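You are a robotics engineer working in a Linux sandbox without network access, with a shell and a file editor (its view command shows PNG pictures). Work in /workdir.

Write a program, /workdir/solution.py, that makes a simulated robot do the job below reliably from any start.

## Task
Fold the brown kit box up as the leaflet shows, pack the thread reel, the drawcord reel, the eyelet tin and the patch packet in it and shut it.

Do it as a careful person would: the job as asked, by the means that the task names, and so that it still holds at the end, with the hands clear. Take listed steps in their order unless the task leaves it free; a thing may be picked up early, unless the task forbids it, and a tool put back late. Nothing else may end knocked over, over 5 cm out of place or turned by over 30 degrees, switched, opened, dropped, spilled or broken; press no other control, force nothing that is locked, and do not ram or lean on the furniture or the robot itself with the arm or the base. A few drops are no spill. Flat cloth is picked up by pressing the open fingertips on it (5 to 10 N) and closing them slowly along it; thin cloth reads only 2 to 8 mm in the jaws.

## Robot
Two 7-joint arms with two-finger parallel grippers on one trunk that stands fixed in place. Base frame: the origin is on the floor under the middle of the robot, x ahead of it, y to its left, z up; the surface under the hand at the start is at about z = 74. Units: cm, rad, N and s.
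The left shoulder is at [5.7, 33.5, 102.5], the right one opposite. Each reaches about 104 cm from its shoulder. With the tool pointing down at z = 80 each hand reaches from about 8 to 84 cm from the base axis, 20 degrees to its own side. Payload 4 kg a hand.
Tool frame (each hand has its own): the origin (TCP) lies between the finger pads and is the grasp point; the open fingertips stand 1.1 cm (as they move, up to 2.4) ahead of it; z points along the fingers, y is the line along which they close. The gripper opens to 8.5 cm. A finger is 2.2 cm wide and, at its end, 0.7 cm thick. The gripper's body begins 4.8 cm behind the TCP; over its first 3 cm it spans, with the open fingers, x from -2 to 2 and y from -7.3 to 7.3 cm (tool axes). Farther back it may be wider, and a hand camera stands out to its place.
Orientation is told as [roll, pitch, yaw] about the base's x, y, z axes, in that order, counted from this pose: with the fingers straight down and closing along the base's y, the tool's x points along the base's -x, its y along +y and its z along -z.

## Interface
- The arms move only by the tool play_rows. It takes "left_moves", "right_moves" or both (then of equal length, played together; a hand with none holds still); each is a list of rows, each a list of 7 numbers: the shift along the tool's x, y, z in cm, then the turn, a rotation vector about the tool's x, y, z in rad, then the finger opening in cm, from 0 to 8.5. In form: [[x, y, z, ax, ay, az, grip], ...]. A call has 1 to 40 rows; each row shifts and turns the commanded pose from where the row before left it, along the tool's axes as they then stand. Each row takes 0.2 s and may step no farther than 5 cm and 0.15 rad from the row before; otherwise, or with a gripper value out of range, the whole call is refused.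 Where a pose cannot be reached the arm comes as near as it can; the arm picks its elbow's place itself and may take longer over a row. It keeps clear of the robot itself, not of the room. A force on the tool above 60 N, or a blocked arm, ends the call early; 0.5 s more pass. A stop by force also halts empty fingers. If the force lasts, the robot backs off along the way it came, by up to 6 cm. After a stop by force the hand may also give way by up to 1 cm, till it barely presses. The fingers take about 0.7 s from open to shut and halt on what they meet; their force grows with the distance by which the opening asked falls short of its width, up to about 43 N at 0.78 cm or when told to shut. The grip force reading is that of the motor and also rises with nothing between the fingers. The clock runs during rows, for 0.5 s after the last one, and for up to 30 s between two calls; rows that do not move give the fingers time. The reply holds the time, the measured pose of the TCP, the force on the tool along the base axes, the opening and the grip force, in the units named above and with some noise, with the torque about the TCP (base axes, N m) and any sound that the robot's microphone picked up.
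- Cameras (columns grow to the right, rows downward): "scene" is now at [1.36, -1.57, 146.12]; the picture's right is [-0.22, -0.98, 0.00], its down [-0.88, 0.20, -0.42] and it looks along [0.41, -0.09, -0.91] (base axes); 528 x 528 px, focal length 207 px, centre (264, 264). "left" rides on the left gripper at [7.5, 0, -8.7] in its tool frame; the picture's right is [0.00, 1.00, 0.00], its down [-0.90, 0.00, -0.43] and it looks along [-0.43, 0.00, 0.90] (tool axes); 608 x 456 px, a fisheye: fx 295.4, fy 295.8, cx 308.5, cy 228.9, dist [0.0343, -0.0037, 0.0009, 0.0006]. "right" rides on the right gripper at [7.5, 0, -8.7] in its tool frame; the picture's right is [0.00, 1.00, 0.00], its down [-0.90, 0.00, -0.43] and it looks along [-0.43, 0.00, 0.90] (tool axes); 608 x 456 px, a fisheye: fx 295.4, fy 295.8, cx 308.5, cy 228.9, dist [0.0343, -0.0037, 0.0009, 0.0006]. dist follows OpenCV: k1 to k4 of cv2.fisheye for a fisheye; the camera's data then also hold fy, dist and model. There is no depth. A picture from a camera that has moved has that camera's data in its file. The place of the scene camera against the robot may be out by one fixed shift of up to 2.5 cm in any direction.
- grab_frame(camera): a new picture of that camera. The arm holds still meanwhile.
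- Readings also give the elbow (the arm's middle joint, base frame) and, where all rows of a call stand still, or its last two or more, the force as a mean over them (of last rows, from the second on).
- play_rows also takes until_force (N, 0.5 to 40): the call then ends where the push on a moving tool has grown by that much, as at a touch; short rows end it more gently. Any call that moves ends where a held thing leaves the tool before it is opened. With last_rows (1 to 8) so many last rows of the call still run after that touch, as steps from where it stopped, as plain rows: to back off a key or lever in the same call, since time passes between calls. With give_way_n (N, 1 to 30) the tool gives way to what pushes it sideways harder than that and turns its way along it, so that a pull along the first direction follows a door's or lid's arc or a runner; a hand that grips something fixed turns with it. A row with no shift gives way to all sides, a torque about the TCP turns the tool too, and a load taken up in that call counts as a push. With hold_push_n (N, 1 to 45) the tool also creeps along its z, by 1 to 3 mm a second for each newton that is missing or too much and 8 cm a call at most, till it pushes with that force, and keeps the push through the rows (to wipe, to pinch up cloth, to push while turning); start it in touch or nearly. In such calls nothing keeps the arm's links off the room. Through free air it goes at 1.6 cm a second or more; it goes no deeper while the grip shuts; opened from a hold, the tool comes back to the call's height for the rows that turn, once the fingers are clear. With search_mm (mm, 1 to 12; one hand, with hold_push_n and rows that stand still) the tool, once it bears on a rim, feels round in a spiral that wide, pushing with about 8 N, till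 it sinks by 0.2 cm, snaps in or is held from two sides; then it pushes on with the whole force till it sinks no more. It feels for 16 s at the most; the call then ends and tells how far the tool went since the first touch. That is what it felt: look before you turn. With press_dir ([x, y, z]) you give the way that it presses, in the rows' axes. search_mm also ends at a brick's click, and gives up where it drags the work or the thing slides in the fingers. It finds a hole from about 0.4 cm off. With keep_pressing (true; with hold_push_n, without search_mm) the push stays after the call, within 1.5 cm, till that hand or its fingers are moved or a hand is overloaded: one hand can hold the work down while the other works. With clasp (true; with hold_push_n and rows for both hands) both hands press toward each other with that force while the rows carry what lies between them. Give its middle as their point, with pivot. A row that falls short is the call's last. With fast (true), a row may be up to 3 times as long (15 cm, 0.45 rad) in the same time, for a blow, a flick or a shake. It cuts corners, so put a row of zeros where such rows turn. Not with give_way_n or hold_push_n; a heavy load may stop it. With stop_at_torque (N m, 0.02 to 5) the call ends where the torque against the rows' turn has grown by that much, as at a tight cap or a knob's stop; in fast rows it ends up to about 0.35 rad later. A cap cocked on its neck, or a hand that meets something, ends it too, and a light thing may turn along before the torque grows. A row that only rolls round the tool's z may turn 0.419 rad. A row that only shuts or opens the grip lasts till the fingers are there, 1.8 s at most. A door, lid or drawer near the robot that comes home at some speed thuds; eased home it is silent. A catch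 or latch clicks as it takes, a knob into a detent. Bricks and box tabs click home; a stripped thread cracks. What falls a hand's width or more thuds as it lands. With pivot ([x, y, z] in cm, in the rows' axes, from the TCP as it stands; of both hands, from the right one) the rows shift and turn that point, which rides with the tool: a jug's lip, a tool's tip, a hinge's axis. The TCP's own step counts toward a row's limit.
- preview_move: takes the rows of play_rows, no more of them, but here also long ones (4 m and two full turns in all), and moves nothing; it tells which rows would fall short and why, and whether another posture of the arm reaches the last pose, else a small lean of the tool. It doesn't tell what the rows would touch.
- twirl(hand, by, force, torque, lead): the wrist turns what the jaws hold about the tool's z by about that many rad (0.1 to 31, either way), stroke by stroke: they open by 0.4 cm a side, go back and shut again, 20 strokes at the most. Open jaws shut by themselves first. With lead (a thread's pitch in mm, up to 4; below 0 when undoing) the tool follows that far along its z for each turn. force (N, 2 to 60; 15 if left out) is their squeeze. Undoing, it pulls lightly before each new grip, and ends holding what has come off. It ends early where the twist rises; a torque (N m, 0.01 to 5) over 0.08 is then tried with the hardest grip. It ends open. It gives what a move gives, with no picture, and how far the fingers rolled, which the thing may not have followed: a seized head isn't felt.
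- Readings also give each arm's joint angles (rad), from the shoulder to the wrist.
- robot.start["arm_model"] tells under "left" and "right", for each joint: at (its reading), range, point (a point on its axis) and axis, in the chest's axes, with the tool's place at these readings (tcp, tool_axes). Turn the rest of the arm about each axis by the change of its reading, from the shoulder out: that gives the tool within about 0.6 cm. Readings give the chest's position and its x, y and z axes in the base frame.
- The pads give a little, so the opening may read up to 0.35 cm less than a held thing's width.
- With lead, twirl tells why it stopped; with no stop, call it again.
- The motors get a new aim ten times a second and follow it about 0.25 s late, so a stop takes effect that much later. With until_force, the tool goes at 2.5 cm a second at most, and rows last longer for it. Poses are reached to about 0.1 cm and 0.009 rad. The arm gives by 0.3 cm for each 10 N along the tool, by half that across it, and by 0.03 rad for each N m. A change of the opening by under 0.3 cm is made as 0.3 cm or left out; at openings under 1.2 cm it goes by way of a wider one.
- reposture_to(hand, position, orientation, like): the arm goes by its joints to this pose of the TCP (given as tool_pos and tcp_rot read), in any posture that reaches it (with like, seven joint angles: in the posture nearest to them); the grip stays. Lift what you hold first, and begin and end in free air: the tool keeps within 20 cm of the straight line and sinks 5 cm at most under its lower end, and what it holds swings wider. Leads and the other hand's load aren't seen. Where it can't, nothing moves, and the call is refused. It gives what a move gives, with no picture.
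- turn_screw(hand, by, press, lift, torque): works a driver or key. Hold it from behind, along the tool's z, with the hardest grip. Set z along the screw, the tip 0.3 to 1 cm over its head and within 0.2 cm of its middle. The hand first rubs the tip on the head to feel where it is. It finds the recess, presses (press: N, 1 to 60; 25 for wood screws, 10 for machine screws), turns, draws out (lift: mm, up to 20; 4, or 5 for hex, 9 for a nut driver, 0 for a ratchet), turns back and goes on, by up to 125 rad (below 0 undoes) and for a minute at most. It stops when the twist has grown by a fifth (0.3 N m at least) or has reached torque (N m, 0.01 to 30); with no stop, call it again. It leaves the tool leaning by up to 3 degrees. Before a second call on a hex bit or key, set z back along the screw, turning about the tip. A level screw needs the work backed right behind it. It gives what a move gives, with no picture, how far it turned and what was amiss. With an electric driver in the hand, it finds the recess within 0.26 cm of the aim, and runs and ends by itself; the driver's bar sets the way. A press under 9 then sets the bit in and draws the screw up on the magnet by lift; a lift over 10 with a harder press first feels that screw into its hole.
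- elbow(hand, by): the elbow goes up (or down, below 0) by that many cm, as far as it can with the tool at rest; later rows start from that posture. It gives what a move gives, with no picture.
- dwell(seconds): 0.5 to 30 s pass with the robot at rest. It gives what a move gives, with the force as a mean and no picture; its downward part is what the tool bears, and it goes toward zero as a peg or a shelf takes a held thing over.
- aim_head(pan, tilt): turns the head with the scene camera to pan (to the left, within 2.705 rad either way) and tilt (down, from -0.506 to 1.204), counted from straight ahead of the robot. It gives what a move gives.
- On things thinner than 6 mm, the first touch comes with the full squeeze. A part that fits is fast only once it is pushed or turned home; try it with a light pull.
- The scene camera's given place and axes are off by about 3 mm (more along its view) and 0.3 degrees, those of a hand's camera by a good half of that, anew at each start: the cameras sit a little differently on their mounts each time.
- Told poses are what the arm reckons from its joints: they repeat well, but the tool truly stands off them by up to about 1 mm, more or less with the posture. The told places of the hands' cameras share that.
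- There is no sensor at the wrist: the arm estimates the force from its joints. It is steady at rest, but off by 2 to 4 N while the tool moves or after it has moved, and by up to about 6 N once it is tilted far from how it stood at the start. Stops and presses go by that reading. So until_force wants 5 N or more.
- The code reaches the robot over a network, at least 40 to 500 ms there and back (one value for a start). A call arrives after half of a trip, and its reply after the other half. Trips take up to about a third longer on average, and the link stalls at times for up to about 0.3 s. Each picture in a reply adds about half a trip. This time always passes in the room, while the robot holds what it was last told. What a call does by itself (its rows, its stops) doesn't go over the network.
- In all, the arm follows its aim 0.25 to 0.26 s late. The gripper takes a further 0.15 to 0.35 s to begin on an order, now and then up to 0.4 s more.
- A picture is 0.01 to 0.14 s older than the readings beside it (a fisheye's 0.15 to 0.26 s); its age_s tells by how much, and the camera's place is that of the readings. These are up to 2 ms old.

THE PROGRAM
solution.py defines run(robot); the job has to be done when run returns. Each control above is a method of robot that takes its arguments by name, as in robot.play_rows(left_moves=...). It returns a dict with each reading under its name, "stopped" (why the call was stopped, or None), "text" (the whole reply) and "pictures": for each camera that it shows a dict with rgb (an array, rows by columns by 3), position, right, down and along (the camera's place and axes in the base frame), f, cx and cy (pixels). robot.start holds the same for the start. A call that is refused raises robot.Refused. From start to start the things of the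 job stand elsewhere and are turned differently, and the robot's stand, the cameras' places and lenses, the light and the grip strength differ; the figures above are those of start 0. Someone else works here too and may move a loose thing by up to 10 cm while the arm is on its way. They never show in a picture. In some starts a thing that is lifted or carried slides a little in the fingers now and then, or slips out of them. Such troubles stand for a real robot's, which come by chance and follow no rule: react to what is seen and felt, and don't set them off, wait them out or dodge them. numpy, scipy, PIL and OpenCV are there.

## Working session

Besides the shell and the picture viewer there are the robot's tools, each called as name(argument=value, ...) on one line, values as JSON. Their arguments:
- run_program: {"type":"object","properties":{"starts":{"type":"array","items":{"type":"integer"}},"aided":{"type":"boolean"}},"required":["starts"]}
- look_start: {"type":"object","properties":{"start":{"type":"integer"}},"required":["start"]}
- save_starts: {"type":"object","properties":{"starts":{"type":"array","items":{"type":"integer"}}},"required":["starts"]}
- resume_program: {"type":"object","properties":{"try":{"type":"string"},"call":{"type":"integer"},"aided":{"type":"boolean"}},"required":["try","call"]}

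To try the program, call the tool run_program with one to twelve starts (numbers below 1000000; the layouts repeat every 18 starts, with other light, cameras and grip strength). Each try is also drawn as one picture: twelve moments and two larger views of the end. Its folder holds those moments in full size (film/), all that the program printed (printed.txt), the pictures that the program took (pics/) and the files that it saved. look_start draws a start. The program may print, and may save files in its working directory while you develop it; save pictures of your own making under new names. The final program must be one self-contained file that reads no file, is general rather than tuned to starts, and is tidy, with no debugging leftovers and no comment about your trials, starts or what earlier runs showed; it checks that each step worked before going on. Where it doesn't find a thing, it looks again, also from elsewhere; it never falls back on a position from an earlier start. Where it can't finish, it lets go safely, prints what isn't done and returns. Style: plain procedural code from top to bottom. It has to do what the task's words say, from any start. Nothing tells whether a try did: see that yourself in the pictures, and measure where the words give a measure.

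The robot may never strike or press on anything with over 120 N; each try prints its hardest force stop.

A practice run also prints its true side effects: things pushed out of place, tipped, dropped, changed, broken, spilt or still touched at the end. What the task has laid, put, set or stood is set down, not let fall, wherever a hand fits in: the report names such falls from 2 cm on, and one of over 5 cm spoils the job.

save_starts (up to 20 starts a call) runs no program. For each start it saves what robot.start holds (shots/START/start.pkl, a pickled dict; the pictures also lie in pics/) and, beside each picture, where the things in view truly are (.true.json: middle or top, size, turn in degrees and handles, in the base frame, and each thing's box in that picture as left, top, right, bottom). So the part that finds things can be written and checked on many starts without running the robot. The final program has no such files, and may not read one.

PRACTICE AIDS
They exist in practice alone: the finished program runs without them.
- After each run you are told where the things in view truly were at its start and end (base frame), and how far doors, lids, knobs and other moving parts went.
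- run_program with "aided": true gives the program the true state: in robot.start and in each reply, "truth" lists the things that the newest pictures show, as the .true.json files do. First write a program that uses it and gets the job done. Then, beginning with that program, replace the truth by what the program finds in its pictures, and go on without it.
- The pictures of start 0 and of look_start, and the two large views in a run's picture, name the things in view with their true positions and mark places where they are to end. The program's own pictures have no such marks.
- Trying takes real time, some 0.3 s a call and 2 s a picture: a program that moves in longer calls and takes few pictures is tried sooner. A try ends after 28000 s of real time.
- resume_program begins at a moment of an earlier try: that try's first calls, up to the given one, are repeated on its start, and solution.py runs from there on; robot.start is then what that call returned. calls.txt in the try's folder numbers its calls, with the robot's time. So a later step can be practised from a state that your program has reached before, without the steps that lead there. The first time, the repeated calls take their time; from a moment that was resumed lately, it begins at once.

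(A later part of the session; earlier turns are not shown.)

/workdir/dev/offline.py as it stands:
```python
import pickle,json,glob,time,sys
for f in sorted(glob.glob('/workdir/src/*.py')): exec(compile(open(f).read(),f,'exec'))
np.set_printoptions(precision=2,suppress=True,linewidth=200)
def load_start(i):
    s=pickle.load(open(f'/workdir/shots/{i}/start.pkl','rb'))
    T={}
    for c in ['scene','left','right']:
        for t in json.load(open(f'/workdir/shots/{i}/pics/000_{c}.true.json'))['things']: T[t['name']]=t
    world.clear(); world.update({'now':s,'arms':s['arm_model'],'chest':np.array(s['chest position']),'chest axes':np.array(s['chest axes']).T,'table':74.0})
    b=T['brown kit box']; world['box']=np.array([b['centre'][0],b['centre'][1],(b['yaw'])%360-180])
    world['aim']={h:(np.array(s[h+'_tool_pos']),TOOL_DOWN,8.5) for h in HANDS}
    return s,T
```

```bash
cd /workdir; cat src/g_pack.py src/h_run.py; cat dev/hooks.py
```

```text
# ---------------------------------------------------------------------------- packing and shutting

# Where each thing goes in the tray, and the bearing of the hand camera there (box frame).
PLACES = {"patch packet": ((-2.9, -3.2), 45), "thread reel": ((3.2, -3.5), 135),
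          "drawcord reel": ((2.9, 2.5), 45), "eyelet tin": ((-3.1, 2.6), 135)}


def lower(hand, above, down):
    """Take what the hand holds over a place and down until it touches. True if it got about that far."""
    move(hand, above, step=2.0)
    move(hand, down, step=0.5, until_force=6)
    return measured(hand)[0][2] - down[0][2] < 1.7


def pack(name):
    """Take a thing from the table and set it down in its corner of the tray."""
    hand, (width, length, _), (spot, bearing) = "left", THINGS[name], PLACES[name]
    if np.abs(to_box(world["things"][name][0])[:2]).max() < 7:
        return world["packed"].add(name)
    world["fetching"] = name

    def holding(place, side, lean, height, opening):
        return tip_pose([*place[:2], 0], turn(UP, side) @ attitude(0, lean), opening, (0, 0, -0.9))[0] + UP * (height + 0.9), \
            box_axes() @ turn(UP, side) @ attitude(0, lean), opening

    def taking(side, lean, height, opening=width + 2.4):
        place, yaw = world["things"][name]
        return holding(to_box(place), side + (length > width) * (yaw - world["box"][2]), lean, height, opening)

    choices = [(side, put, lean) for lean in (0, 15, -15) for side in range(0, 360, 180 if length > width else 30) for put in (bearing, bearing + 180)]
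    options = [[taking(side, lean, 12), taking(side, lean, 0.5), holding(spot, put, lean, 9, width), holding(spot, put, lean, 0.8, width + 0.8)]
               for side, put, lean in choices]
    side, put, lean = choices[go_to(hand, options)]
    look_at_thing(hand, name)
    move(hand, taking(side, lean, 12), taking(side, lean, 4.5))
    if move(hand, taking(side, lean, 0.5), step=0.5, until_force=9):
        raise Failed(f"the fingers met something beside the {name}")
    grip = width - 0.4
    move(hand, taking(side, lean, 0.5, grip), rest=3)
    if abs(measured(hand)[2] - width) > 0.5 or not is_holding(hand):
        raise Failed(f"the {name} was not caught")
    move(hand, taking(side, lean, 7.5, grip), step=1.5)
    move(hand, holding(spot, put, lean, 7.5, grip), step=2.0)
    if not (find_box([take_picture(hand)]) and lower(hand, holding(spot, put, lean, 7.5, grip), holding(spot, put, lean, 0.6, grip))):
        rise(hand, 7.5)
        lower(hand, taking(side, lean, 7.5, grip), taking(side, lean, 0.3, grip))
        raise Failed(f"the {name} could not be set down in the box")
    set_opening(hand, width + 0.8)
    rise(hand, 13.0)
    world["things"][name] = from_box([*spot, 0]), 0.0
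    look_at_thing(hand, name)
    world["packed"].add(name)
    world["fetching"] = None


def shut_lid():
    """The right hand brings the lid over while the left one stops the tray and tucks the flap in."""
    back, top = hinge_of("back wall"), (crease_of("back wall") + 5.14 * UP, UP, Y)
    start = world["angles"]["back wall"] - 10

    def at_front(y, z, axes):
        return against(np.array([0, y - MIDDLE, MIDDLE + z]), Y, axes)

    stops = [attitude(side, lean, 45) for lean in (0, -20) for side in (0, 180, 90, 270)]
    pushes = [attitude(side, lean, -45) for lean in (0, -20, 20) for side in (0, 180)]
    stop_options = [[at_front(10, 12, axes), at_front(8.3, 4, axes), at_front(6.9, 6.6, axes)] for axes in stops]
    push_options = [[shifted(on_face(back, start, 18.5, axes, 3), 10 * UP - 6 * box_axes() @ Y), on_face(back, start, 18.5, axes),
                     on_face(back, 92, 15, axes), on_face(top, 75, 7, axes), on_face(top, 93, 13, axes)] for axes in pushes]
    stop = stops[go_to("left", stop_options)]
    push = pushes[go_to("right", push_options)]
    look("left")

    def press(*poses):
        move("right", *poses, step=0.6, rest=2)
        if np.linalg.norm(force("right")) > 16:
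            raise Failed("the lid caught on the box's rim")

    move("left", at_front(9.5, 4, stop), at_front(8.35, 4, stop), step=1.5)
    move("right", on_face(back, start, 21, push, 3), on_face(back, start, 18.5, push))
    move("right", *[on_face(back, a, np.interp(a, [60, 92], [18.5, 15]), push) for a in np.linspace(start, 92, 13)], step=1.5)
    for angles in ((20, 36), (42, 48), (56, 64)):
        press(*[on_face(top, a, np.interp(a, [0, 60], [10, 7]), push) for a in angles])
    move("left", at_front(11, 4, stop), at_front(11, 7.3, stop), step=1.5)
    press(on_face(top, 72, 7, push))
    world["angles"].update({"back wall": 91.0, "lid": 72.0})
    find_box([take_picture("left")], (), 1.5, 4.0)
    move("left", at_front(9, 7, stop), at_front(6.8, 6.6, stop), step=0.7, rest=2)
    press(on_face(top, 80, 7, push))
    move("left", at_front(8.8, 6.5, stop), at_front(8.8, 4, stop), at_front(8.35, 4, stop), step=0.7)
    for angle, radius in ((84, 8), (87, 10), (90, 12.5), (94.5, 13)):
        press(on_face(top, angle, radius, push))
    wait(2)
    world["angles"].update({"back wall": 88.0, "lid": 94.5, "flap": 85.0})
    move("right", shifted(aim("right"), 2 * UP), step=0.5)
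    rise("right", 20.0)
    move("left", at_front(11, 4, stop))
    rise("left", 16.0)
    wait(3)
    look("left", "lid")
    if world["angles"]["back wall"] + world["angles"]["lid"] < 174:
        raise Failed("the lid did not stay shut")


# ---------------------------------------------------------------------------- the job

def begin(robot):
    start = robot.start
    world.update({"robot": robot, "now": start, "arms": start["arm_model"], "chest": np.array(start["chest position"]),
                  "chest axes": np.array(start["chest axes"]).T, "table": 74.0, "camera offsets": {},
                  "angles": dict.fromkeys(PANELS, 0.0), "things": {}, "packed": set(), "fetching": None, "clicks": 0})
    world["aim"] = {hand: (*measured(hand)[:2], 8.5) for hand in HANDS}


def let_go():
    """Set down what the fingers hold, open them, and take both hands up."""
    world["fetching"] = None
    for hand in HANDS:
        try:
            if is_holding(hand):
                lower(hand, aim(hand), shifted(aim(hand), UP * (world["table"] + 0.3 - fingertips(hand)[2])))
            if aim(hand)[2] > 1:
                set_opening(hand, min(8.5, measured(hand)[2] + 1.2))
            rise(hand, 20.0)
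        except (Failed, world["robot"].Refused) as trouble:
            print(f"The {hand} hand could not be raised: {trouble}")


# Each step: what it does, the parts of the box that it may leave anyhow if it fails, its function and its arguments.
STEPS = [
    ("fold the near side up", ["near side"], fold_side, "near"),
    ("fold the far side up", ["far side"], fold_side, "far"),
    ("fold the front ears in", [], fold_ears, "front"),
    ("fold the back ears in", [], fold_ears, "back"),
    ("fold and lock the front wall", ["front wall"], fold_front),
    ("raise the back wall", ["floor"], raise_back),
    ("fold the near wing", ["floor", "near wing"], fold_wing, "near"),
    ("fold the far wing", ["floor", "far wing"], fold_wing, "far"),
    ("fold the flap", ["floor", "flap"], fold_flap),
    ("set the tray on its floor", ["floor"], lower_tray),
    *[(f"pack the {name}", [], pack, name) for name in THINGS],
    ("shut the lid", ["lid"], shut_lid),
]


def run(robot):
    begin(robot)
    done, failures, surveyed = 0, 0, False
    while done < len(STEPS) and failures < 4:
        what, parts, step, *arguments = STEPS[done]
        try:
            if not surveyed:
                survey(parts if "box" in world else [])
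            step(*arguments)
            done, failures, surveyed = done + 1, 0, True
        except (Failed, robot.Refused) as trouble:
            print(f"Trying to {what}: {trouble}")
            failures, surveyed = failures + 1, False
            let_go()
    let_go()
    print("Not done: " + "; ".join(step[0] for step in STEPS[done:]) if done < len(STEPS) else "The box is folded, packed and shut.")

# ======== dev hooks
import json, time, traceback, pickle, sys
np.set_printoptions(precision=2, suppress=True, linewidth=200)
DEV = {'T': {}, 'n': 0, 'fresh': set(), 'k': 0}
LOG=None
def log(*a):
    global LOG
    LOG=LOG or open('log.txt','w'); print(*a,file=LOG,flush=True)
TN={'near side':'right side','far side':'left side','near front ear':'right front ear','far front ear':'left front ear','near back ear':'right back ear','far back ear':'left back ear','front wall':'front wall','wall top':'wall top','inner wall':'inner wall','back wall':'back wall','lid':'lid','near wing':'right lid wing','far wing':'left lid wing','flap':'lid flap'}
SH=dict(zip(TN,'Ns Fs Nfe Ffe Nbe Fbe FW WT IW BW Lid Nw Fw Fl'.split()))
def dev_take(r):
    if 'truth' in r:
        DEV['fresh']=set()
        for t in r['truth']: DEV['T'][t['name']]=t; DEV['fresh'].add(t['name'])
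def true_angles():
    A={n:DEV['T']['brown kit box '+t]['now'] for n,t in TN.items() if 'brown kit box '+t in DEV['fresh']}
    if 'brown kit box' in DEV['fresh']: A['floor']=float(DEV['T']['brown kit box'].get('tilt',0))
    return A
def true_box():
    A=dict(world['angles'],**true_angles()); pl=placings(A); P=[]
    for n,t in TN.items():
        if 'brown kit box '+t in DEV['fresh']:
            ax,sh=pl[PANELS[n][0]]; c=crease_of(n)
            if 'wing' in n: c[1]=-20.92
            P.append((DEV['T']['brown kit box '+t]['pivot'][:2],(ax@c+sh)[:2]))
    if len(P)<3: return None
    A=np.array([p[0] for p in P]); B=np.array([p[1] for p in P])
    a=A-A.mean(0); c=B-B.mean(0); yaw=np.degrees(np.arctan2((c[:,0]*a[:,1]-c[:,1]*a[:,0]).sum(),(a*c).sum()))
    return np.array([*(A-B@turn(UP,yaw)[:2,:2].T).mean(0),yaw])
def dev_state(full=False):
    s=''; last=DEV.setdefault('ang',{})
    for n,a in true_angles().items():
        if full or abs(a-last.get(n,0))>0.9: s+=f" {SH.get(n,'tilt')}={a:.0f}"; last[n]=a
    v=true_box() if DEV['T'] else None
    if v is not None and (full or (np.abs(v-DEV.get('bv',0))*[1,1,0.3]).max()>0.2): s+=f" box={np.round(v,1)}"; DEV['bv']=v
    for n in THINGS:
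        if n in DEV['fresh']:
            t=DEV['T'][n]; v=np.array([*t['centre'],t.get('tilt',0)/10])
            if np.abs(v-DEV.get(n,v)).max()>0.25: s+=f" {n.split()[0]}={v}"; DEV[n]=v
            DEV.setdefault(n,v)
    return s
_call=call
def call(control, **a):
    try: r=_call(control, **a)
    except Exception as e:
        DEV['n']+=1; log('#',DEV['n'],control,'RAISED',str(e)[:200]); raise
    DEV['n']+=1; dev_take(r)
    f=sys._getframe(1); names=[]
    while f and f.f_code.co_name not in('run','_run'):
        if f.f_code.co_name not in('move','move_hands','<lambda>','<listcomp>','<genexpr>','take_picture','_take_picture'): names.append(f.f_code.co_name)
        f=f.f_back
    hs=[a['hand']] if 'hand' in a else [h for h in HANDS if h+'_moves' in a]
    s=f"#{DEV['n']} {'<'.join(names[:2])} "
    if hs and 'box' in world and 'left_tool_pos' in r:
        for h in hs:
            s+=f"{h[0]}{np.round(to_box(fingertips(h)),1)} F{np.round(force(h)@box_axes()).astype(int)}"+(f" w{r[h+'_opening']:.2f} g{r[h+'_grasp_force']:.0f}" if r[h+'_opening']>0.3 else '')
        if len(hs)==1 and np.linalg.norm(force(other(h)))>44: s+=f" H{np.round(force(other(h))@box_axes()).astype(int)}"
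        if control=='reposture_to' and np.abs(joints(h)-a['like']).max()>0.3: s+=f" dq{np.abs(joints(h)-a['like']).max():.2f}"
    else: s+=a.get('camera',control)
    s+=dev_state()
    if r['stopped']: s+=' touch' if 'as much as was asked' in r['stopped'] else ' STOP '+r['stopped'][:150]
    if 'out of reach' in r['text']: s+=' SHORT'
    if r.get('heard'): s+=f" <<{r['heard']}>>"
    log(s)
    return r
def plain_world(): return {k:(v.copy() if isinstance(v,(dict,set)) else v) for k,v in world.items() if k not in('robot',)}|{'now':{k:v for k,v in world['now'].items() if k not in('pictures','truth','text')}}
def keep(tag,**more):
    DEV['k']+=1
    d={'truth':{n:DEV['T'][n] for n in DEV['fresh']},'true angles':true_angles(),'true box':true_box() if DEV['T'] else None,'world':plain_world(),'call':DEV['n'],**more}
    pickle.dump(d,open(f"look{DEV['n']:04d}_{tag}.pkl",'wb'))
for _n in ('best_way','best_pair'):
    def _w(f=globals()[_n],n=_n):
        def g(*a,**k):
            r=f(*a,**k)
            if r[-1]<1.5: log('   margin',n,a[0],round(r[-1],2),[int(x[0]) for x in r[:2]] if n=='best_pair' else r[0])
            return r
        return g
    globals()[_n]=_w()
_best_place=best_place
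def best_place(step):
    g=_best_place(step); log('   place',step,world['box'],np.round(room_for(step,world['box'][None]),1),'->',g,[round(room_for(s,g[None])[0],1) .item() for s in FINGER_SPOTS]); return g
def _step(what,f,i):
    def g(*a):
        log(f"== {i} {what} t={world['now']['time']:.0f} call {DEV['n']}"); pickle.dump(plain_world(),open(f"state{DEV['n']:04d}_{i}.pkl",'wb'))
        try: return f(*a)
        except Failed as e: log('   FAILED',e); raise
    return g
STEPS=[(s[0],s[1],_step(s[0],s[2],i),*s[3:]) for i,s in enumerate(STEPS)]
_begin=begin
def begin(robot):
    dev_take(robot.start); _begin(robot)
_find_box=find_box
def find_box(pictures,parts=(),*a):
    keep('box',pics=pictures,names=parts,args=a); t=time.time(); DEV['q']=None; ok=_find_box(pictures,parts,*a)
    s=f"   box {world['box']} q{DEV['q']:.2f} "+' '.join(f"{SH.get(n,n)}={world['angles'][n]:.0f}" for n in list(parts)+['back wall']*('floor' in parts or 'lid' in parts))
    b=true_box() if DEV['T'] else None
    if b is not None:
        e=world['box']-b; A=true_angles(); bad={SH.get(n,n):(round(world['angles'][n]),round(A[n])) for n in A if abs(A[n]-world['angles'][n])>(5 if n in parts else 14)}
        s+=f" err{e}"+(f" OFF {bad}" if bad or np.abs(e*[1,1,0.3]).max()>0.4 else '')
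    log(s+('' if ok else ' NOT FOUND')); return ok
_fit_box=fit_box
def fit_box(*a):
    r=_fit_box(*a); DEV['q']=r[2]; return r
_find_thing=find_thing
def find_thing(pictures,name,middle,reach,strict):
    if len(pictures)==1: keep('thing',pics=pictures,name=name)
    DEV['s']=0; ok=_find_thing(pictures,name,middle,reach,strict); s=f"   thing {name} s{DEV['s']:.2f} "
    if ok:
        s+=f"{world['things'][name][0][:2]}"
        if name in DEV['T']: e=(world['things'][name][0]-DEV['T'][name]['centre'])[:2]; s+=f" err{e}"+' OFF'*bool(np.abs(e).max()>0.5)
    log(s+('' if ok else ' NOT FOUND')); return ok
_find_upright=find_upright
def find_upright(*a):
    r=_find_upright(*a); DEV['s']=max(DEV.get('s',0),r[0]); return r
_apparent_place=apparent_place
def apparent_place(p,y):
    keep('cal',pics=[p]); r=_apparent_place(p,y); b=true_box() if DEV['T'] else None
    log('   apparent',r,r-from_box([0,y,0],b) if b is not None else ''); return r
_survey=survey
def survey(parts):
    try: _survey(parts)
    except Failed as e: log('   FAILED survey',e); raise
    log('   edge',world['edge'][0],'leaflet',world['leaflet'][0],world['camera offsets'])
```

```bash
cd /workdir; cat src/e1_see.py src/e2_things.py src/e4_find.py
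```

```text
# ---------------------------------------------------------------------------- pictures

def take_picture(hand):
    """A hand camera's picture with its axes, its corrected place, and the balls that cover the arms at that moment."""
    picture = dict(call("grab_frame", camera=hand)["pictures"][hand])
    picture["axes"] = np.array([picture["right"], picture["down"], picture["along"]])
    picture["position"] = picture["position"] - world["camera offsets"].get(hand, np.zeros(3)) @ picture["axes"]
    picture["arms"] = [arm_balls(each, joints(each)[None], measured(each)[2]) for each in HANDS]
    return picture


def project(picture, points):
    """Where points of the base frame lie in a hand camera's fisheye picture."""
    local = (points - picture["position"]) @ picture["axes"].T
    sideways = np.hypot(local[..., 0], local[..., 1]) + 1e-9
    angle = np.minimum(np.arctan2(sideways, local[..., 2]), 1.5)
    bent = angle * np.polyval([*picture["dist"][::-1], 1], angle ** 2)
    return local[..., :2] * (bent / sideways)[..., None] * [picture["f"], picture["fy"]] + [picture["cx"], picture["cy"]]


def top_view(picture, middle, yaw, height, xs, ys):
    """The picture as seen from above on a level plane: rows along the turned x, columns along the turned y."""
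    axes = turn(UP, yaw)
    points = [middle[0], middle[1], world["table"] + height] + xs[:, None, None] * axes[:, 0] + ys[:, None] * axes[:, 1]
    return cv2.remap(picture["rgb"], project(picture, points).astype(np.float32), None, cv2.INTER_LINEAR).astype(np.float32)


def find_border(pictures, measure, length, yaws, nearest):
    """The straight border of a given length on the table, beyond x = `nearest`, across which a measure
    of the colour rises most clearly. Gives its clearness from 0 to 1, its middle and its yaw."""
    xs, ys = np.arange(-50, 55, 0.3), np.arange(-60, 60, 0.6)
    middle, best = np.array([50.0, -10.0]), (-1.0,)
    for yaw in yaws:
        rises = []
        for picture in pictures:
            view = top_view(picture, middle, yaw, 0.0, xs, ys)
            rises.append(np.clip(cv2.filter2D(measure(view), -1, np.array([[-1.0], [-1], [0], [1], [1]]) / 180), -1, 1))
            rises[-1][cv2.erode(view.max(2), np.ones((7, 3))) < 6] = 0
        score = cv2.blur(np.max(rises, 0), (int(length / 0.6), 3), borderType=cv2.BORDER_CONSTANT)
        score[middle[0] + xs[:, None] * cos(yaw) - ys * sin(yaw) < nearest] = 0
        row, column = np.unravel_index(score.argmax(), score.shape)
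        best = max(best, (score.max(), *(middle + turn(UP, yaw)[:2, :2] @ [xs[row], ys[column]]), yaw))
    return best[0], np.array([*best[1:3], world["table"]]), best[3]


def find_table_and_leaflet(pictures):
    """The table's edge is where the wood begins, and the leaflet's foot where the white paper does."""
    clearness, middle, yaw = find_border(pictures, lambda rgb: rgb[..., 0] - 0.6 * rgb[..., 2], 110, np.arange(-10, 10.1, 1.0), 5)
    if clearness < 0.3:
        return False
    world["edge"] = middle, turn(UP, yaw) @ X
    clearness, foot, yaw = find_border(pictures, lambda rgb: np.minimum(rgb[..., 2], 1.6 * rgb[..., 2] - 0.6 * rgb[..., 0]), 42,
                                       np.arange(-30, 30.1, 1.5), middle[0] + 15)
    if clearness < 0.45:
        return False
    leaning = np.array([[0, sin(30), cos(30)], [1, 0, 0], [0, cos(30), -sin(30)]])
    world["leaflet"] = foot - 0.3 * X, turn(UP, yaw) @ leaning, np.array([[-21, 0, 0], [21, 30.5, 1.0]])
    return True


# ---------------------------------------------------------------------------- seeing the things

def seen_level(picture, middle, reach, height):
    """A picture seen from above at some height: the places of its pixels, the logarithms of their
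    colours, how unlike wood and card each colour is, and how much redder (both 0 to 1)."""
    ticks = np.arange(-reach, reach, 0.12)
    places = middle[:2] + np.stack(np.meshgrid(ticks, ticks, indexing="ij"), -1)
    rgb = gaussian_filter(top_view(picture, middle, 0.0, height, ticks, ticks), (0.7, 0.7, 0))
    logs, whole = np.log(rgb + 15), np.log(picture["rgb"][::4, ::4] + 15.0).reshape(-1, 3)
    warmth = whole[:, 0] - whole[:, 2]
    wood = np.median(whole[(warmth > 0.5 * np.percentile(warmth, 90)) & (whole[:, 0] >= np.median(whole[:, 0]))], 0)
    warm, red = logs[..., 0] - logs[..., 2], logs[..., 0] - logs[..., 1]
    pale = 2.2 - 3 * warm / max(wood[0] - wood[2], 0.05)
    hue = 5 * np.abs(red - (wood[0] - wood[1]) - 0.4 * (warm - wood[0] + wood[2])) - 0.7
    return places, logs, np.clip(np.maximum(pale, hue), 0, 1), np.clip(4 * (red - wood[0] + wood[1]), 0, 1)


def mean_over(layer, patch):
    return cv2.filter2D(np.float32(layer), -1, np.float32(patch / patch.sum()))


def is_free(places, others):
    """Whether a thing could lie at these places: on the table, before the leaflet and not on one of the others."""
    inside, to_leaflet, _ = clearances(places)
    return (inside > 0) & (to_leaflet > 1) & np.all([np.linalg.norm(places - place[:2], axis=-1) > 2.4 for place in [1e3 * X, *others]], 0)


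def find_upright(picture, name, middle, reach, others):
    """The best match of a thing's top by its outline, its colour and, for a reel, its hole. Gives score, place and bearing."""
    width, length, height = THINGS[name]
    places, logs, odd, red = seen_level(picture, middle, reach, height)
    slopes = gaussian_filter(logs, (1, 1, 0), (1, 0, 0)) + 1j * gaussian_filter(logs, (1, 1, 0), (0, 1, 0))
    field = (slopes ** 2).sum(2)
    field /= gaussian_filter(np.abs(field), 2.5) + 4e-4
    offsets = 0.12 * (np.arange(-40, 41)[:, None] + 1j * np.arange(-40, 41))
    hole = np.clip(mean_over(logs[..., 1], np.abs(np.abs(offsets) - 0.9) < 0.25) - mean_over(logs[..., 1], np.abs(offsets) < 0.25), 0, 0.5) / 0.5
    best, free = (0.0, middle, 0.0), is_free(places, others)
    for bearing in np.arange(0, 180, 3.0 if reach < 5 else 10.0) if length > width else [0.0]:
        turned = offsets * np.exp(-1j * np.radians(bearing))
        out = np.maximum(np.abs(turned.real) - length / 2, np.abs(turned.imag) - width / 2) if length > width else np.abs(offsets) - width / 2
        rim, doubled = np.exp(-(out / 0.12) ** 2), np.exp(2j * np.arctan2(*np.gradient(out)[::-1]))
        outline = sum(cv2.filter2D(np.float32(part(field)), -1, np.float32(part(doubled) * rim / rim.sum())) for part in (np.real, np.imag))
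        colour = hole if "reel" in name else np.clip(2 * mean_over(odd - red * ("tin" in name), out < 0), 0, 1) * (1 - hole ** 2)
        score = outline * colour * np.clip(1.5 - 1.6 * mean_over(odd, np.abs(out - 1.3) < 0.5), 0, 1) * free
        at = np.unravel_index(score.argmax(), score.shape)
        best = max(best, (score[at], np.array([*places[at], world["table"]]), bearing), key=lambda each: each[0])
    return best


# ---------------------------------------------------------------------------- looking

CAMERA = (7.5, 0, -11.1)  # from the shut fingertips, in tool axes
LEAST_SCORES = {"patch packet": 0.95, "thread reel": 0.68, "drawcord reel": 0.85, "eyelet tin": 0.62}


def find_box(pictures, parts=(), reach=11.0, turns=20.0):
    """Find the box about its last known pose, and the angles of the named parts. True if it was made out."""
    box, angles, quality = fit_box([edge_view(picture) for picture in pictures], world["box"], parts, reach, turns)
    if quality > 0.08:
        world["box"], world["angles"] = box, angles
    return quality > 0.08


def look(hand, *parts):
    """Check with a hand's camera that the box is where it should be, and measure the named parts."""
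    expected = world["box"]
    if not find_box([take_picture(hand)], parts):
        raise Failed("the box could not be made out")
    if np.linalg.norm((world["box"] - expected) * [1, 1, 0.3]) > 2.5:
        raise Failed("the box has moved")


def camera_to(hand, eye, bearings):
    """Take a hand's camera to a point of the box frame, with the fingers down; if need be, nearer to its own shoulder."""
    inward = unit((to_box(shoulder_of(hand)) - eye) * [1, 1, 0])
    go_to(hand, [[tip_pose(eye + by * inward, attitude(side), 0.0, CAMERA)] for by in (0, 4, 8) for side in bearings])


def find_thing(pictures, name, middle, reach, strictness):
    """Find a thing about a place, away from the other things. True if it was made out."""
    others = [place for each, (place, _) in world["things"].items() if each != name]
    score, place, bearing = max((find_upright(picture, name, middle, reach, others) for picture in pictures), key=lambda each: each[0])
    if score > strictness * LEAST_SCORES[name]:
        world["things"][name] = place, bearing
    return score > strictness * LEAST_SCORES[name]


def look_at_thing(hand, name):
    """Check from close by that a thing is where it should be."""
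    expected = world["things"][name][0]
    if not find_thing([take_picture(hand)], name, expected, 4.9, 0.75) or np.linalg.norm(world["things"][name][0] - expected) > 2.5:
        raise Failed(f"the {name} is not where it should be")


def apparent_place(picture, y):
    """Where a point on the flat blank's middle line seems to lie in a picture; its height follows from the blank's size."""
    view, angles, found = edge_view(picture), world["angles"], []
    box = fit_box([view], world["box"], (), 11.0, 20.0)[0]
    for lift in np.arange(-1.0, 1.01, 0.1):
        scale = 1 - lift / view["eye"][2]
        lifted = dict(view, eye=view["eye"] - lift * UP, step=view["step"] * scale, corner=view["corner"] * scale + view["eye"][:2] * (1 - scale))
        pose = best_pose([lifted], box, angles, 0.48, 0.04, [0.0])
        found.append((fit_of([lifted], pose, angles)[0], *from_box([0, y, lift], pose)))
    return np.array(max(found)[1:])


def calibrate(hand):
    """A hand camera sits a little off its told place. That offset shows when it sees the blank from opposite sides."""
    y, slopes, seen = 8.0 * outward(hand), [], []
    park(other(hand))
    for side in (0, 180):
        camera_to(hand, [4.5 * cos(side), y, 26], [side + by for by in (0, 20, -20, 40, -40, 60, -60)])
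        picture = take_picture(hand)
        slopes.append(np.column_stack([picture["axes"].T, X, Y]))
        seen.append(apparent_place(picture, y) - UP * world["table"])
    offset = np.linalg.lstsq(np.vstack(slopes), np.concatenate(seen), rcond=None)[0][:3]
    if np.linalg.norm(offset) > 1.1:
        raise Failed("the box has moved")
    world["camera offsets"][hand] = offset
    look(hand)


def overview(x):
    """Pictures from both hands, high over the table."""
    for hand in HANDS:
        rise(hand, 22.0)
    for hand, y in zip(HANDS, (14, -26)):
        go_to(hand, [[(np.array([np.clip(x, 36, 62), y, world["table"] + 36]), attitude(0.0), 0.0)]])
    return [take_picture(hand) for hand in HANDS]


def find_all(pictures, parts, strictness):
    """Find the box, the angles of the named parts and the things. True if all were made out."""
    first = "box" not in world
    if first:
        world["box"] = np.array([world["edge"][0][0] + 22, -18.0, 0.0])
    if not find_box(pictures, parts, *((27.0, 50.0) if first else (14.0, 40.0))):
        if first:
            del world["box"]
        return False
    world["things"] = {name: (from_box([*PLACES[name][0], 0]), 0.0) for name in world["packed"]}
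    return all([find_thing(pictures, name, np.array([52.0, 0, 0]), 45.0, strictness) for name in THINGS if name not in world["packed"]])


def survey(parts):
    """Find the table's edge, the leaflet, the box and the things. Each try uses the pictures from two places."""
    pictures = overview(world["edge"][0][0] + 29 if "edge" in world else 54)
    for ahead, strictness in ((19, 1.0), (35, 0.9), (24, 0.8), (14, 0.7)):
        if "leaflet" not in world:
            find_table_and_leaflet(pictures[-2:])
        pictures = pictures[-2:] + overview(ahead + (world["edge"][0][0] if "edge" in world else 25))
        if "leaflet" in world and find_all(pictures, parts, strictness):
            break
    else:
        raise Failed("the box or the things could not be found")
    for hand in HANDS:
        if hand not in world["camera offsets"]:
            calibrate(hand)
```

```bash
cd /workdir; cat dev/lg.sh dev/lg2.sh dev/data.py dev/evalthings.py; sh dev/lg.sh 067_start25 14 60 | cut -c1-200 | head -70
```

```text
# lg.sh run step [n] : condensed log of a step's first attempt
awk -v s="$2" '/^== /{on=($2==s && !seen); if(on)seen=1} on' /workdir/runs/$1/log.txt | grep -v "look<\|rise<\|travel<\|set_opening<\|survey\|   edge" | sed 's/<[a-z_]* / /; s/  */ /g' | cut -c1-125 | head -${3:-60}
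# lg2.sh run step from n : fold_up summary
awk -v s="$2" '/^== /{on=($2==s && !seen); if(on)seen=1} on' /workdir/runs/$1/log.txt | grep "   box\|fold_up.*=\|scoop.*=\|FAILED" | sed 's/<[a-z_]* / /; s/  */ /g; s/ box \[[^]]*\] q/ q/; s/fold_up //' | cut -c1-100 | head -${3:-60}
exec(open('/workdir/dev/offline.py').read())
def load(f):
    d=pickle.load(open(f,'rb')); world.clear(); world.update(d['world']); world['angles']=dict(world['angles']); world.setdefault('packed',set())
    for p in d['pics']:
        if 'axes' not in p: p['axes']=np.array([p['right'],p['down'],p['along']]); p['arms']=[arm_balls(h,joints(h)[None],measured(h)[2]) for h in HANDS]
    return d
def grid(ims,cols,path,scale=1.0):
    h,w=ims[0].shape[:2]; ims=[cv2.resize(i,(w,h)) for i in ims]; ims+= [np.zeros_like(ims[0])]*(-len(ims)%cols)
    m=np.vstack([np.hstack(ims[i:i+cols]) for i in range(0,len(ims),cols)])
    cv2.imwrite(path,cv2.resize(m,None,fx=scale,fy=scale,interpolation=cv2.INTER_AREA)[:,:,::-1])
def label(im,t):
    im=im.copy(); cv2.putText(im,t,(5,22),0,0.7,(255,255,0),2); return im
exec(open('/workdir/dev/data.py').read())
R={}; k=int(sys.argv[1]); F=sorted(glob.glob('runs/0[56]*/look*_all.pkl')); seen=set(); G=[]
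for f in F:
    d=pickle.load(open(f,'rb')); key=(f.split('_')[1],round(d['world']['angles']['front wall']/60),round(d['world']['angles']['back wall']/30))
    if key not in seen and 'leaflet' in d['world']: seen.add(key); G.append(f)
G=G if k==0 else sorted(glob.glob('runs/0[56]*/look*_thing.pkl'))
for f in G:
    d=load(f); t=time.time()
    for n in ([d['name']] if k else THINGS):
        if n not in d['truth']: continue
        T=d['truth'][n]; c=np.array([*T['centre'][:2],74.]); mid,reach=(c+[2,-3,0],14) if k else (np.array([52,0,74.]),45)
        others=[np.array(d['truth'][m]['centre']) for m in list(THINGS)[:list(THINGS).index(n)] if m in d['truth']]
        s,p,b=max((find_upright(pic,n,mid,reach,others) for pic in d['pics']),key=lambda x:x[0]); fs,fp,_=max((find_upright(pic,n,mid,reach,others+[c]) for pic in d['pics']),key=lambda x:x[0])
        e=np.linalg.norm(p-c); R.setdefault(n,[]).append((s,fs,e,abs((b-T['yaw'])%180-90) if 'packet' in n else 0))
        if e>0.9 or fs>0.7*s: print('  ',f[5:-4],n,round(s,2),round(fs,2),fp[:2],round(e,1),T.get('tilt'))
for n,v in R.items(): v=np.array(v); print(n,len(v),'true',np.percentile(v[:,0],[0,10,50]),'false',np.percentile(v[:,1],[50,100]),'err',np.percentile(v[:,2],[50,100]),v[:,3].max().round())
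== 14 shut the lid t=1035 call 360
 box [ 41.89 -17.71 9.05] q0.28 err[ 0.01 0.27 -0.05]
#365 shut_lid l[-0.1 8.8 4.1] F[1 1 0]
#366 shut_lid r[ -0.1 -25.1 7.6] F[-3 1 0]
#367 shut_lid r[-0. -8.1 15.2] F[-3 1 -1] Lid=5 box=[ 41.3 -14. 7.6]
#368 press r[-0. -3.5 12. ] F[-3 -1 1] BW=90 Lid=34 box=[ 41.8 -17.5 9. ] patch=[ 39.4 -21.2 75.4 0. ] thread=[ 45.5 -20.3 75
#369 press r[-0. -2.7 10.5] F[-2 0 1] Lid=46
#370 press r[-0. -2. 8.6] F[-3 0 1] Lid=62
#371 shut_lid l[ 0. 11.5 7.4] F[ 0 0 -2]
#372 press r[ 0. -1.6 7.8] F[-2 0 0] Fbe=90 Lid=70
#373 shut_lid left
 box [ 41.79 -17.17 9.55] q0.22 err[0.02 0.3 0.57]
#374 shut_lid l[-0. 7.3 6.7] F[ 2 4 -2] Fl=95
#375 press r[ 0.1 -1.7 7.4] F[-6 -7 13] Lid=73 box=[ 41.8 -17.3 9.3] thread=[ 45.6 -20. 75.9 0. ]
#376 shut_lid l[-0. 8.8 4.2] F[ 1 2 -1] Fl=94 box=[ 41.8 -17. 9.7] patch=[ 39.5 -20.7 75.4 0. ] drawcord=[ 44.3 -14.1 75.5 0.
#377 press r[ 0.1 -1.1 7.4] F[ -5 -14 21] FW=90 Fl=96 box=[ 41.8 -16.6 9.5] patch=[ 39.5 -20.4 75.4 0. ] thread=[ 45.6 -19.4 
 FAILED the lid caught on the box's rim
 box [ 41.85 -16.03 9.6 ] q0.36 Lid=27 BW=61 err[ 0.13 0.24 -0.09] OFF {'Lid': (27, 42)}
```

```bash
cd /workdir; for s in 22 27 35; do sh dev/lg.sh 067_start$s 14 60 | cut -c1-90 | sed -n '2p;8,17p'; done
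```

```text
 box [ 58.52 -10.36 0.1 ] q0.28 err[-0.27 0.06 0.1 ]
#551 press r[-0. -2.1 8.9] F[0 1 2] Lid=62
#552 shut_lid l[ 0.1 11.5 7.4] F[ 2 -2 -1] Nbe=90
#553 press r[-0. -1.7 8.1] F[0 1 1] Lid=69 thread=[ 61.9 -13.7 75.9 0. ] drawcord=[61.6 -7
#554 shut_lid left
 box [ 58.54 -10.01 -0.2 ] q0.22 err[-0.24 0.08 -0.19]
#555 shut_lid l[0.1 7.3 6.7] F[ 3 0 -2] Fl=99
#556 press r[-0. -1.6 7.3] F[ 0 -3 3] Lid=76
#557 shut_lid l[0.1 8.8 4.2] F[ 5 -2 -1] Lid=78 Fl=97 box=[58.8 -9.9 -0.1]
#558 press r[-0. -0.3 6.9] F[1 1 0] Lid=83 Fl=95 patch=[ 55.5 -13.2 75.4 0. ]
#559 press r[-0. 1.8 6.6] F[1 0 1] Lid=86 Fl=93
 box [ 39.6 -19.8 12.3] q0.26 err[-0.04 -0.05 0.23]
#402 press r[-0. -2. 8.6] F[ 2 -2 2] Lid=62
#403 shut_lid l[ 0. 11.5 7.5] F[-1 1 1]
#404 press r[-0. -1.6 7.8] F[ 1 -1 5] Fbe=90 Lid=70 patch=[ 37.4 -23.6 75.4 0. ] thread=[ 
#405 shut_lid left
 box [ 39.45 -19.57 12.65] q0.21 err[-0.06 -0.03 0.54]
#406 shut_lid l[-0. 7.3 6.7] F[-1 3 0] Fl=100
#407 press r[ 0.1 -1.5 7. ] F[ 3 -6 6] Lid=77
#408 shut_lid l[-0.1 8.8 4.1] F[-1 2 2] Lid=79 Fl=97 box=[ 39.4 -19.4 12.4] drawcord=[ 41.
#409 press r[-0. -0.2 6.6] F[ 1 -3 3] Lid=83 Fl=95
#410 press r[-0. 1.8 6.4] F[ 1 -2 2] Lid=86 Fl=93
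 box [ 51.77 -15.37 -2.65] q0.31 err[0.01 0.03 0.41]
#335 press r[-0.1 -2.2 8.9] F[-1 -3 4] Lid=61
#336 shut_lid l[-0. 11.5 7.5] F[-1 1 -3]
#337 press r[-0.1 -1.7 8.1] F[-1 -1 4] Lid=70 eyelet=[ 48.7 -12.2 75.3 0. ]
#338 shut_lid left
 box [ 51.71 -14.96 -3.45] q0.24 err[-0.05 0.06 -0.07]
#339 shut_lid l[0. 7.3 6.8] F[-2 3 -3] Fl=98 drawcord=[ 55. -12.9 75.5 0. ]
#340 press r[ 0. -1.6 7.4] F[ 0 -6 8] Lid=76 box=[ 51.8 -14.9 -3.6]
#341 shut_lid l[-0. 8.8 4.2] F[-1 1 -3] Lid=78 Fl=97 patch=[ 48.5 -18. 75.4 0. ] eyelet=[ 
#342 press r[-0.1 -0.3 6.9] F[ 0 -2 5] Lid=83 Fl=96 box=[ 51.7 -14.7 -3.8] thread=[ 54.5 -
#343 press r[-0.1 1.8 6.6] F[-1 -1 5] Lid=86 Fl=94
```

```bash
cd /workdir; awk '/^== 14/{n++} n==2' runs/067_start25/log.txt | grep -v "look<\|rise<\|travel<\|set_opening<\|survey\|   edge\|thing" | sed 's/<[a-z_]* / /; s/  */ /g; s/ \(patch\|thread\|drawcord\|eyelet\)=.*//' | cut -c1-110 | head -20; sed -n '/^def fit_box/,$p' src/e3_track.py
```

```text
== 14 shut the lid t=1105 call 389
 box [ 41.75 -15.99 9.6 ] q0.24 err[-0.06 0.94 0.75] OFF {'Lid': (27, 42)}
#393 shut_lid l[-0.1 8.8 4.1] F[ 0 3 -2] box=[ 41.7 -16.3 9.7]
#394 shut_lid r[ -0.1 -20.8 13.7] F[-3 1 -1] box=[ 41.8 -16.9 10.4]
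#395 shut_lid r[ 0.1 -8.1 15.2] F[-3 1 -1] Lid=47 box=[ 41.7 -16.4 9.7]
#396 press r[ 0. -3.5 12.2] F[-3 -1 5] BW=73 Lid=57 Fw=90 box=[ 41.7 -15.9 10. ]
#397 press r[ 0. -2.5 10.5] F[-2 0 3] BW=81 Lid=60 Nw=91
#398 press r[-0. -2. 8.6] F[-3 1 1] BW=85 Lid=69
#399 shut_lid l[-0. 11.5 7.4] F[ 1 2 -2]
#400 press r[ 0. -1.6 7.8] F[-3 1 1] Fbe=90 BW=88 Lid=74
#401 shut_lid left
 box [ 41.28 -15.71 9.25] q0.15 err[-0.38 0.18 -0.53]
#402 shut_lid l[-0. 7.3 6.7] F[ 2 5 -1] Fl=92
#403 press r[ 0.4 -1.6 7.5] F[ 2 -4 15] BW=90 Fl=94
#404 shut_lid l[-0. 8.7 4.1] F[ 2 3 -1]
#405 press r[ 0.3 -0.9 7.5] F[ -4 -11 24] box=[ 41.4 -15.2 9.8]
 FAILED the lid caught on the box's rim
 box [ 41.43 -14.56 9.4 ] q0.37 Lid=45 BW=48 err[ 0.09 0.32 -0.46]
def fit_box(views, box, names, reach, turns):
    """Search for the box about a pose, and for the angles of the named parts. Gives pose, angles and the fit's quality."""
    def scanned(box, angles):
        for name in names:
            angles = best_angles(views, box, angles, states_of(name), "soft")
        return angles

    found = []
    for angles in [world["angles"]] + [scanned(box, world["angles"])] * bool(names):
        for far, pace, span, trust in ((1.5, 0.3, 4, 1.3), (reach, 0.45, turns, 1.0)):
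            pose = best_pose(views, box, angles, far, pace, np.arange(-span, span + 0.1, 2.0), "soft")
            found.append((trust * fit_of(views, pose, angles, "soft")[0], pose, angles))
    _, box, angles = max(found, key=lambda each: each[0])
    box = settled(views, box, angles)
    angles = scanned(box, angles)
    box = settled(views, box, angles)
    for name in names:
        tied = [name] if name != "floor" else ["back wall"] + ["floor"] * bool(angles["floor"])
        angles = best_angles(views, box, angles, [{each: angles[each] + by for each in tied} for by in np.arange(-4, 4.1, 0.8)], "sharp")
    total, count = fit_of(views, box, angles)
    return box, angles, total / max(count, 100)
```

```bash
cd /workdir; grep -n "scoop\|^== [01] \|FAILED" runs/067_start22/log.txt | sed 's/<[a-z_]* / /; s/  */ /g' | cut -c1-80 | awk 'NR<=9 || (NR>=50 && NR<=72)'; grep "scoop" runs/062_start4/log.txt | sed 's/<[a-z_]* / /; s/  */ /g' | cut -c1-80 | head -14
```

```text
39:== 0 fold the near side up t=96 call 26
74:#54 scoop r[-11. -3. 1.] F[ 0 -1 -1] w5.04 g0
75:#55 scoop r[-11. -3. 0.] F[-2 -1 0] w5.04 g0
76:#56 scoop r[-9.1 -3. 0.5] F[-3 -2 3] w5.09 g2
77:#57 scoop r[-8.8 -3. 2.1] F[-1 0 -1] w5.04 g0
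78:#58 scoop r[-7.1 -3. 4.4] F[ 0 0 -1] w5.04 g0
79:#59 scoop r[-13.7 -3. 6.4] F[ 0 0 -1] w5.04 g0
80:#60 set_opening r[-13.6 -3. 6. ] F[0 0 0]
84:#63 scoop r[-11. -3. 0.9] F[0 0 1] w4.97 g0
140:#114 set_opening r[-13.5 -3. 6.1] F[ 1 0 -1]
142: FAILED the near side could not be folded
161:== 0 fold the near side up t=331 call 127
176:#138 scoop r[-11.1 -3. 0.9] F[ 0 0 -1] w5.04 g0
177:#139 scoop r[-11.1 -2.9 0. ] F[-1 -1 0] w5.04 g1
178:#140 scoop r[-10. -2.9 0.3] F[-13 0 5] w5.33 g8
179:#141 scoop r[-9.7 -3. 1.7] F[-12 0 -2] w5.28 g7 Ns=17 box=[ 58.8 -13.3 4.2]
180:#142 scoop r[-7.6 -3. 4.5] F[-8 -2 6] w5.23 g5 Ns=55
181:#143 scoop r[-13.8 -3. 6.4] F[ 0 -1 -1] w5.04 g0 Ns=25
182:#144 set_opening r[-13.7 -3. 6. ] F[ 0 -1 0]
190:== 1 fold the far side up t=409 call 150
225:#179 scoop r[11. -5. 0.9] F[0 0 0] w4.99 g0 box=[ 58.5 -13.7 -1.8]
226:#180 scoop r[11.1 -5. 0.3] F[0 0 4] w4.99 g0
227:#181 scoop r[ 9.9 -5.3 0.4] F[14 -1 1] w5.23 g8 Fs=2 box=[ 58.4 -13.7 -2.5]
228:#182 scoop r[ 9.5 -5.3 2.1] F[11 -2 0] w5.21 g6 Fs=22
229:#183 scoop r[ 7.5 -5.3 4.5] F[ 7 -4 3] w5.11 g4 Fs=57
230:#184 scoop r[13.6 -5. 6.3] F[1 0 0] w4.99 g0 Fs=26
231:#185 set_opening r[13.6 -5. 6.1] F[0 0 0]
355:#287 scoop l[ 0. 17. 0.9] F[ 1 -1 -2] w4.99 g0 box=[ 58.9 -11.2 16.5]
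356:#288 scoop l[-0. 17. 0.2] F[-1 0 3] w5.04 g1
357:#289 scoop l[ 0.1 16.1 0.2] F[-2 15 4] w5.33 g9
358:#290 scoop l[ 0.1 15.8 1.8] F[-3 13 2] w5.28 g8 WT=9 IW=10
359:#291 scoop l[ 0.1 12.6 5. ] F[-2 6 11] w5.21 g6 WT=6 IW=68
#53 scoop r[-11.1 -3. 0.9] F[4 0 1] w4.99 g0
#54 scoop r[-11.1 -3. -0. ] F[3 1 5] w4.99 g0
#55 scoop r[-10. -3.1 0. ] F[-14 -1 6] w5.19 g9
#56 scoop r[-9.9 -3.2 0.7] F[3 0 4] w4.99 g0 box=[ 59.5 -13.2 10.6] STOP stopped
#80 scoop r[-11. -3. 1.] F[-1 1 2] w4.96 g0
#81 scoop r[-11. -3. 0.] F[2 1 2] w4.96 g0
#82 scoop r[-10. -3. 0.1] F[-11 2 9] w5.19 g8
#83 scoop r[-9.8 -3.1 1.5] F[-12 -2 1] w5.16 g7 Ns=16
#84 scoop r[-7.5 -3.1 4.5] F[-7 -1 13] w5.13 g5 Ns=59
#85 scoop r[-13.7 -3. 6.4] F[3 1 3] w4.96 g0 Ns=28
#86 set_opening r[-13.6 -3. 6. ] F[4 1 2]
#137 scoop r[11. -5. 0.9] F[2 2 1] w5.05 g0 box=[ 59.1 -14.9 -0.3]
#138 scoop r[11.1 -5. 0.2] F[3 2 5] w5.05 g0
#139 scoop r[ 9.9 -5.2 0.4] F[18 0 3] w5.19 g8 Fs=2
```

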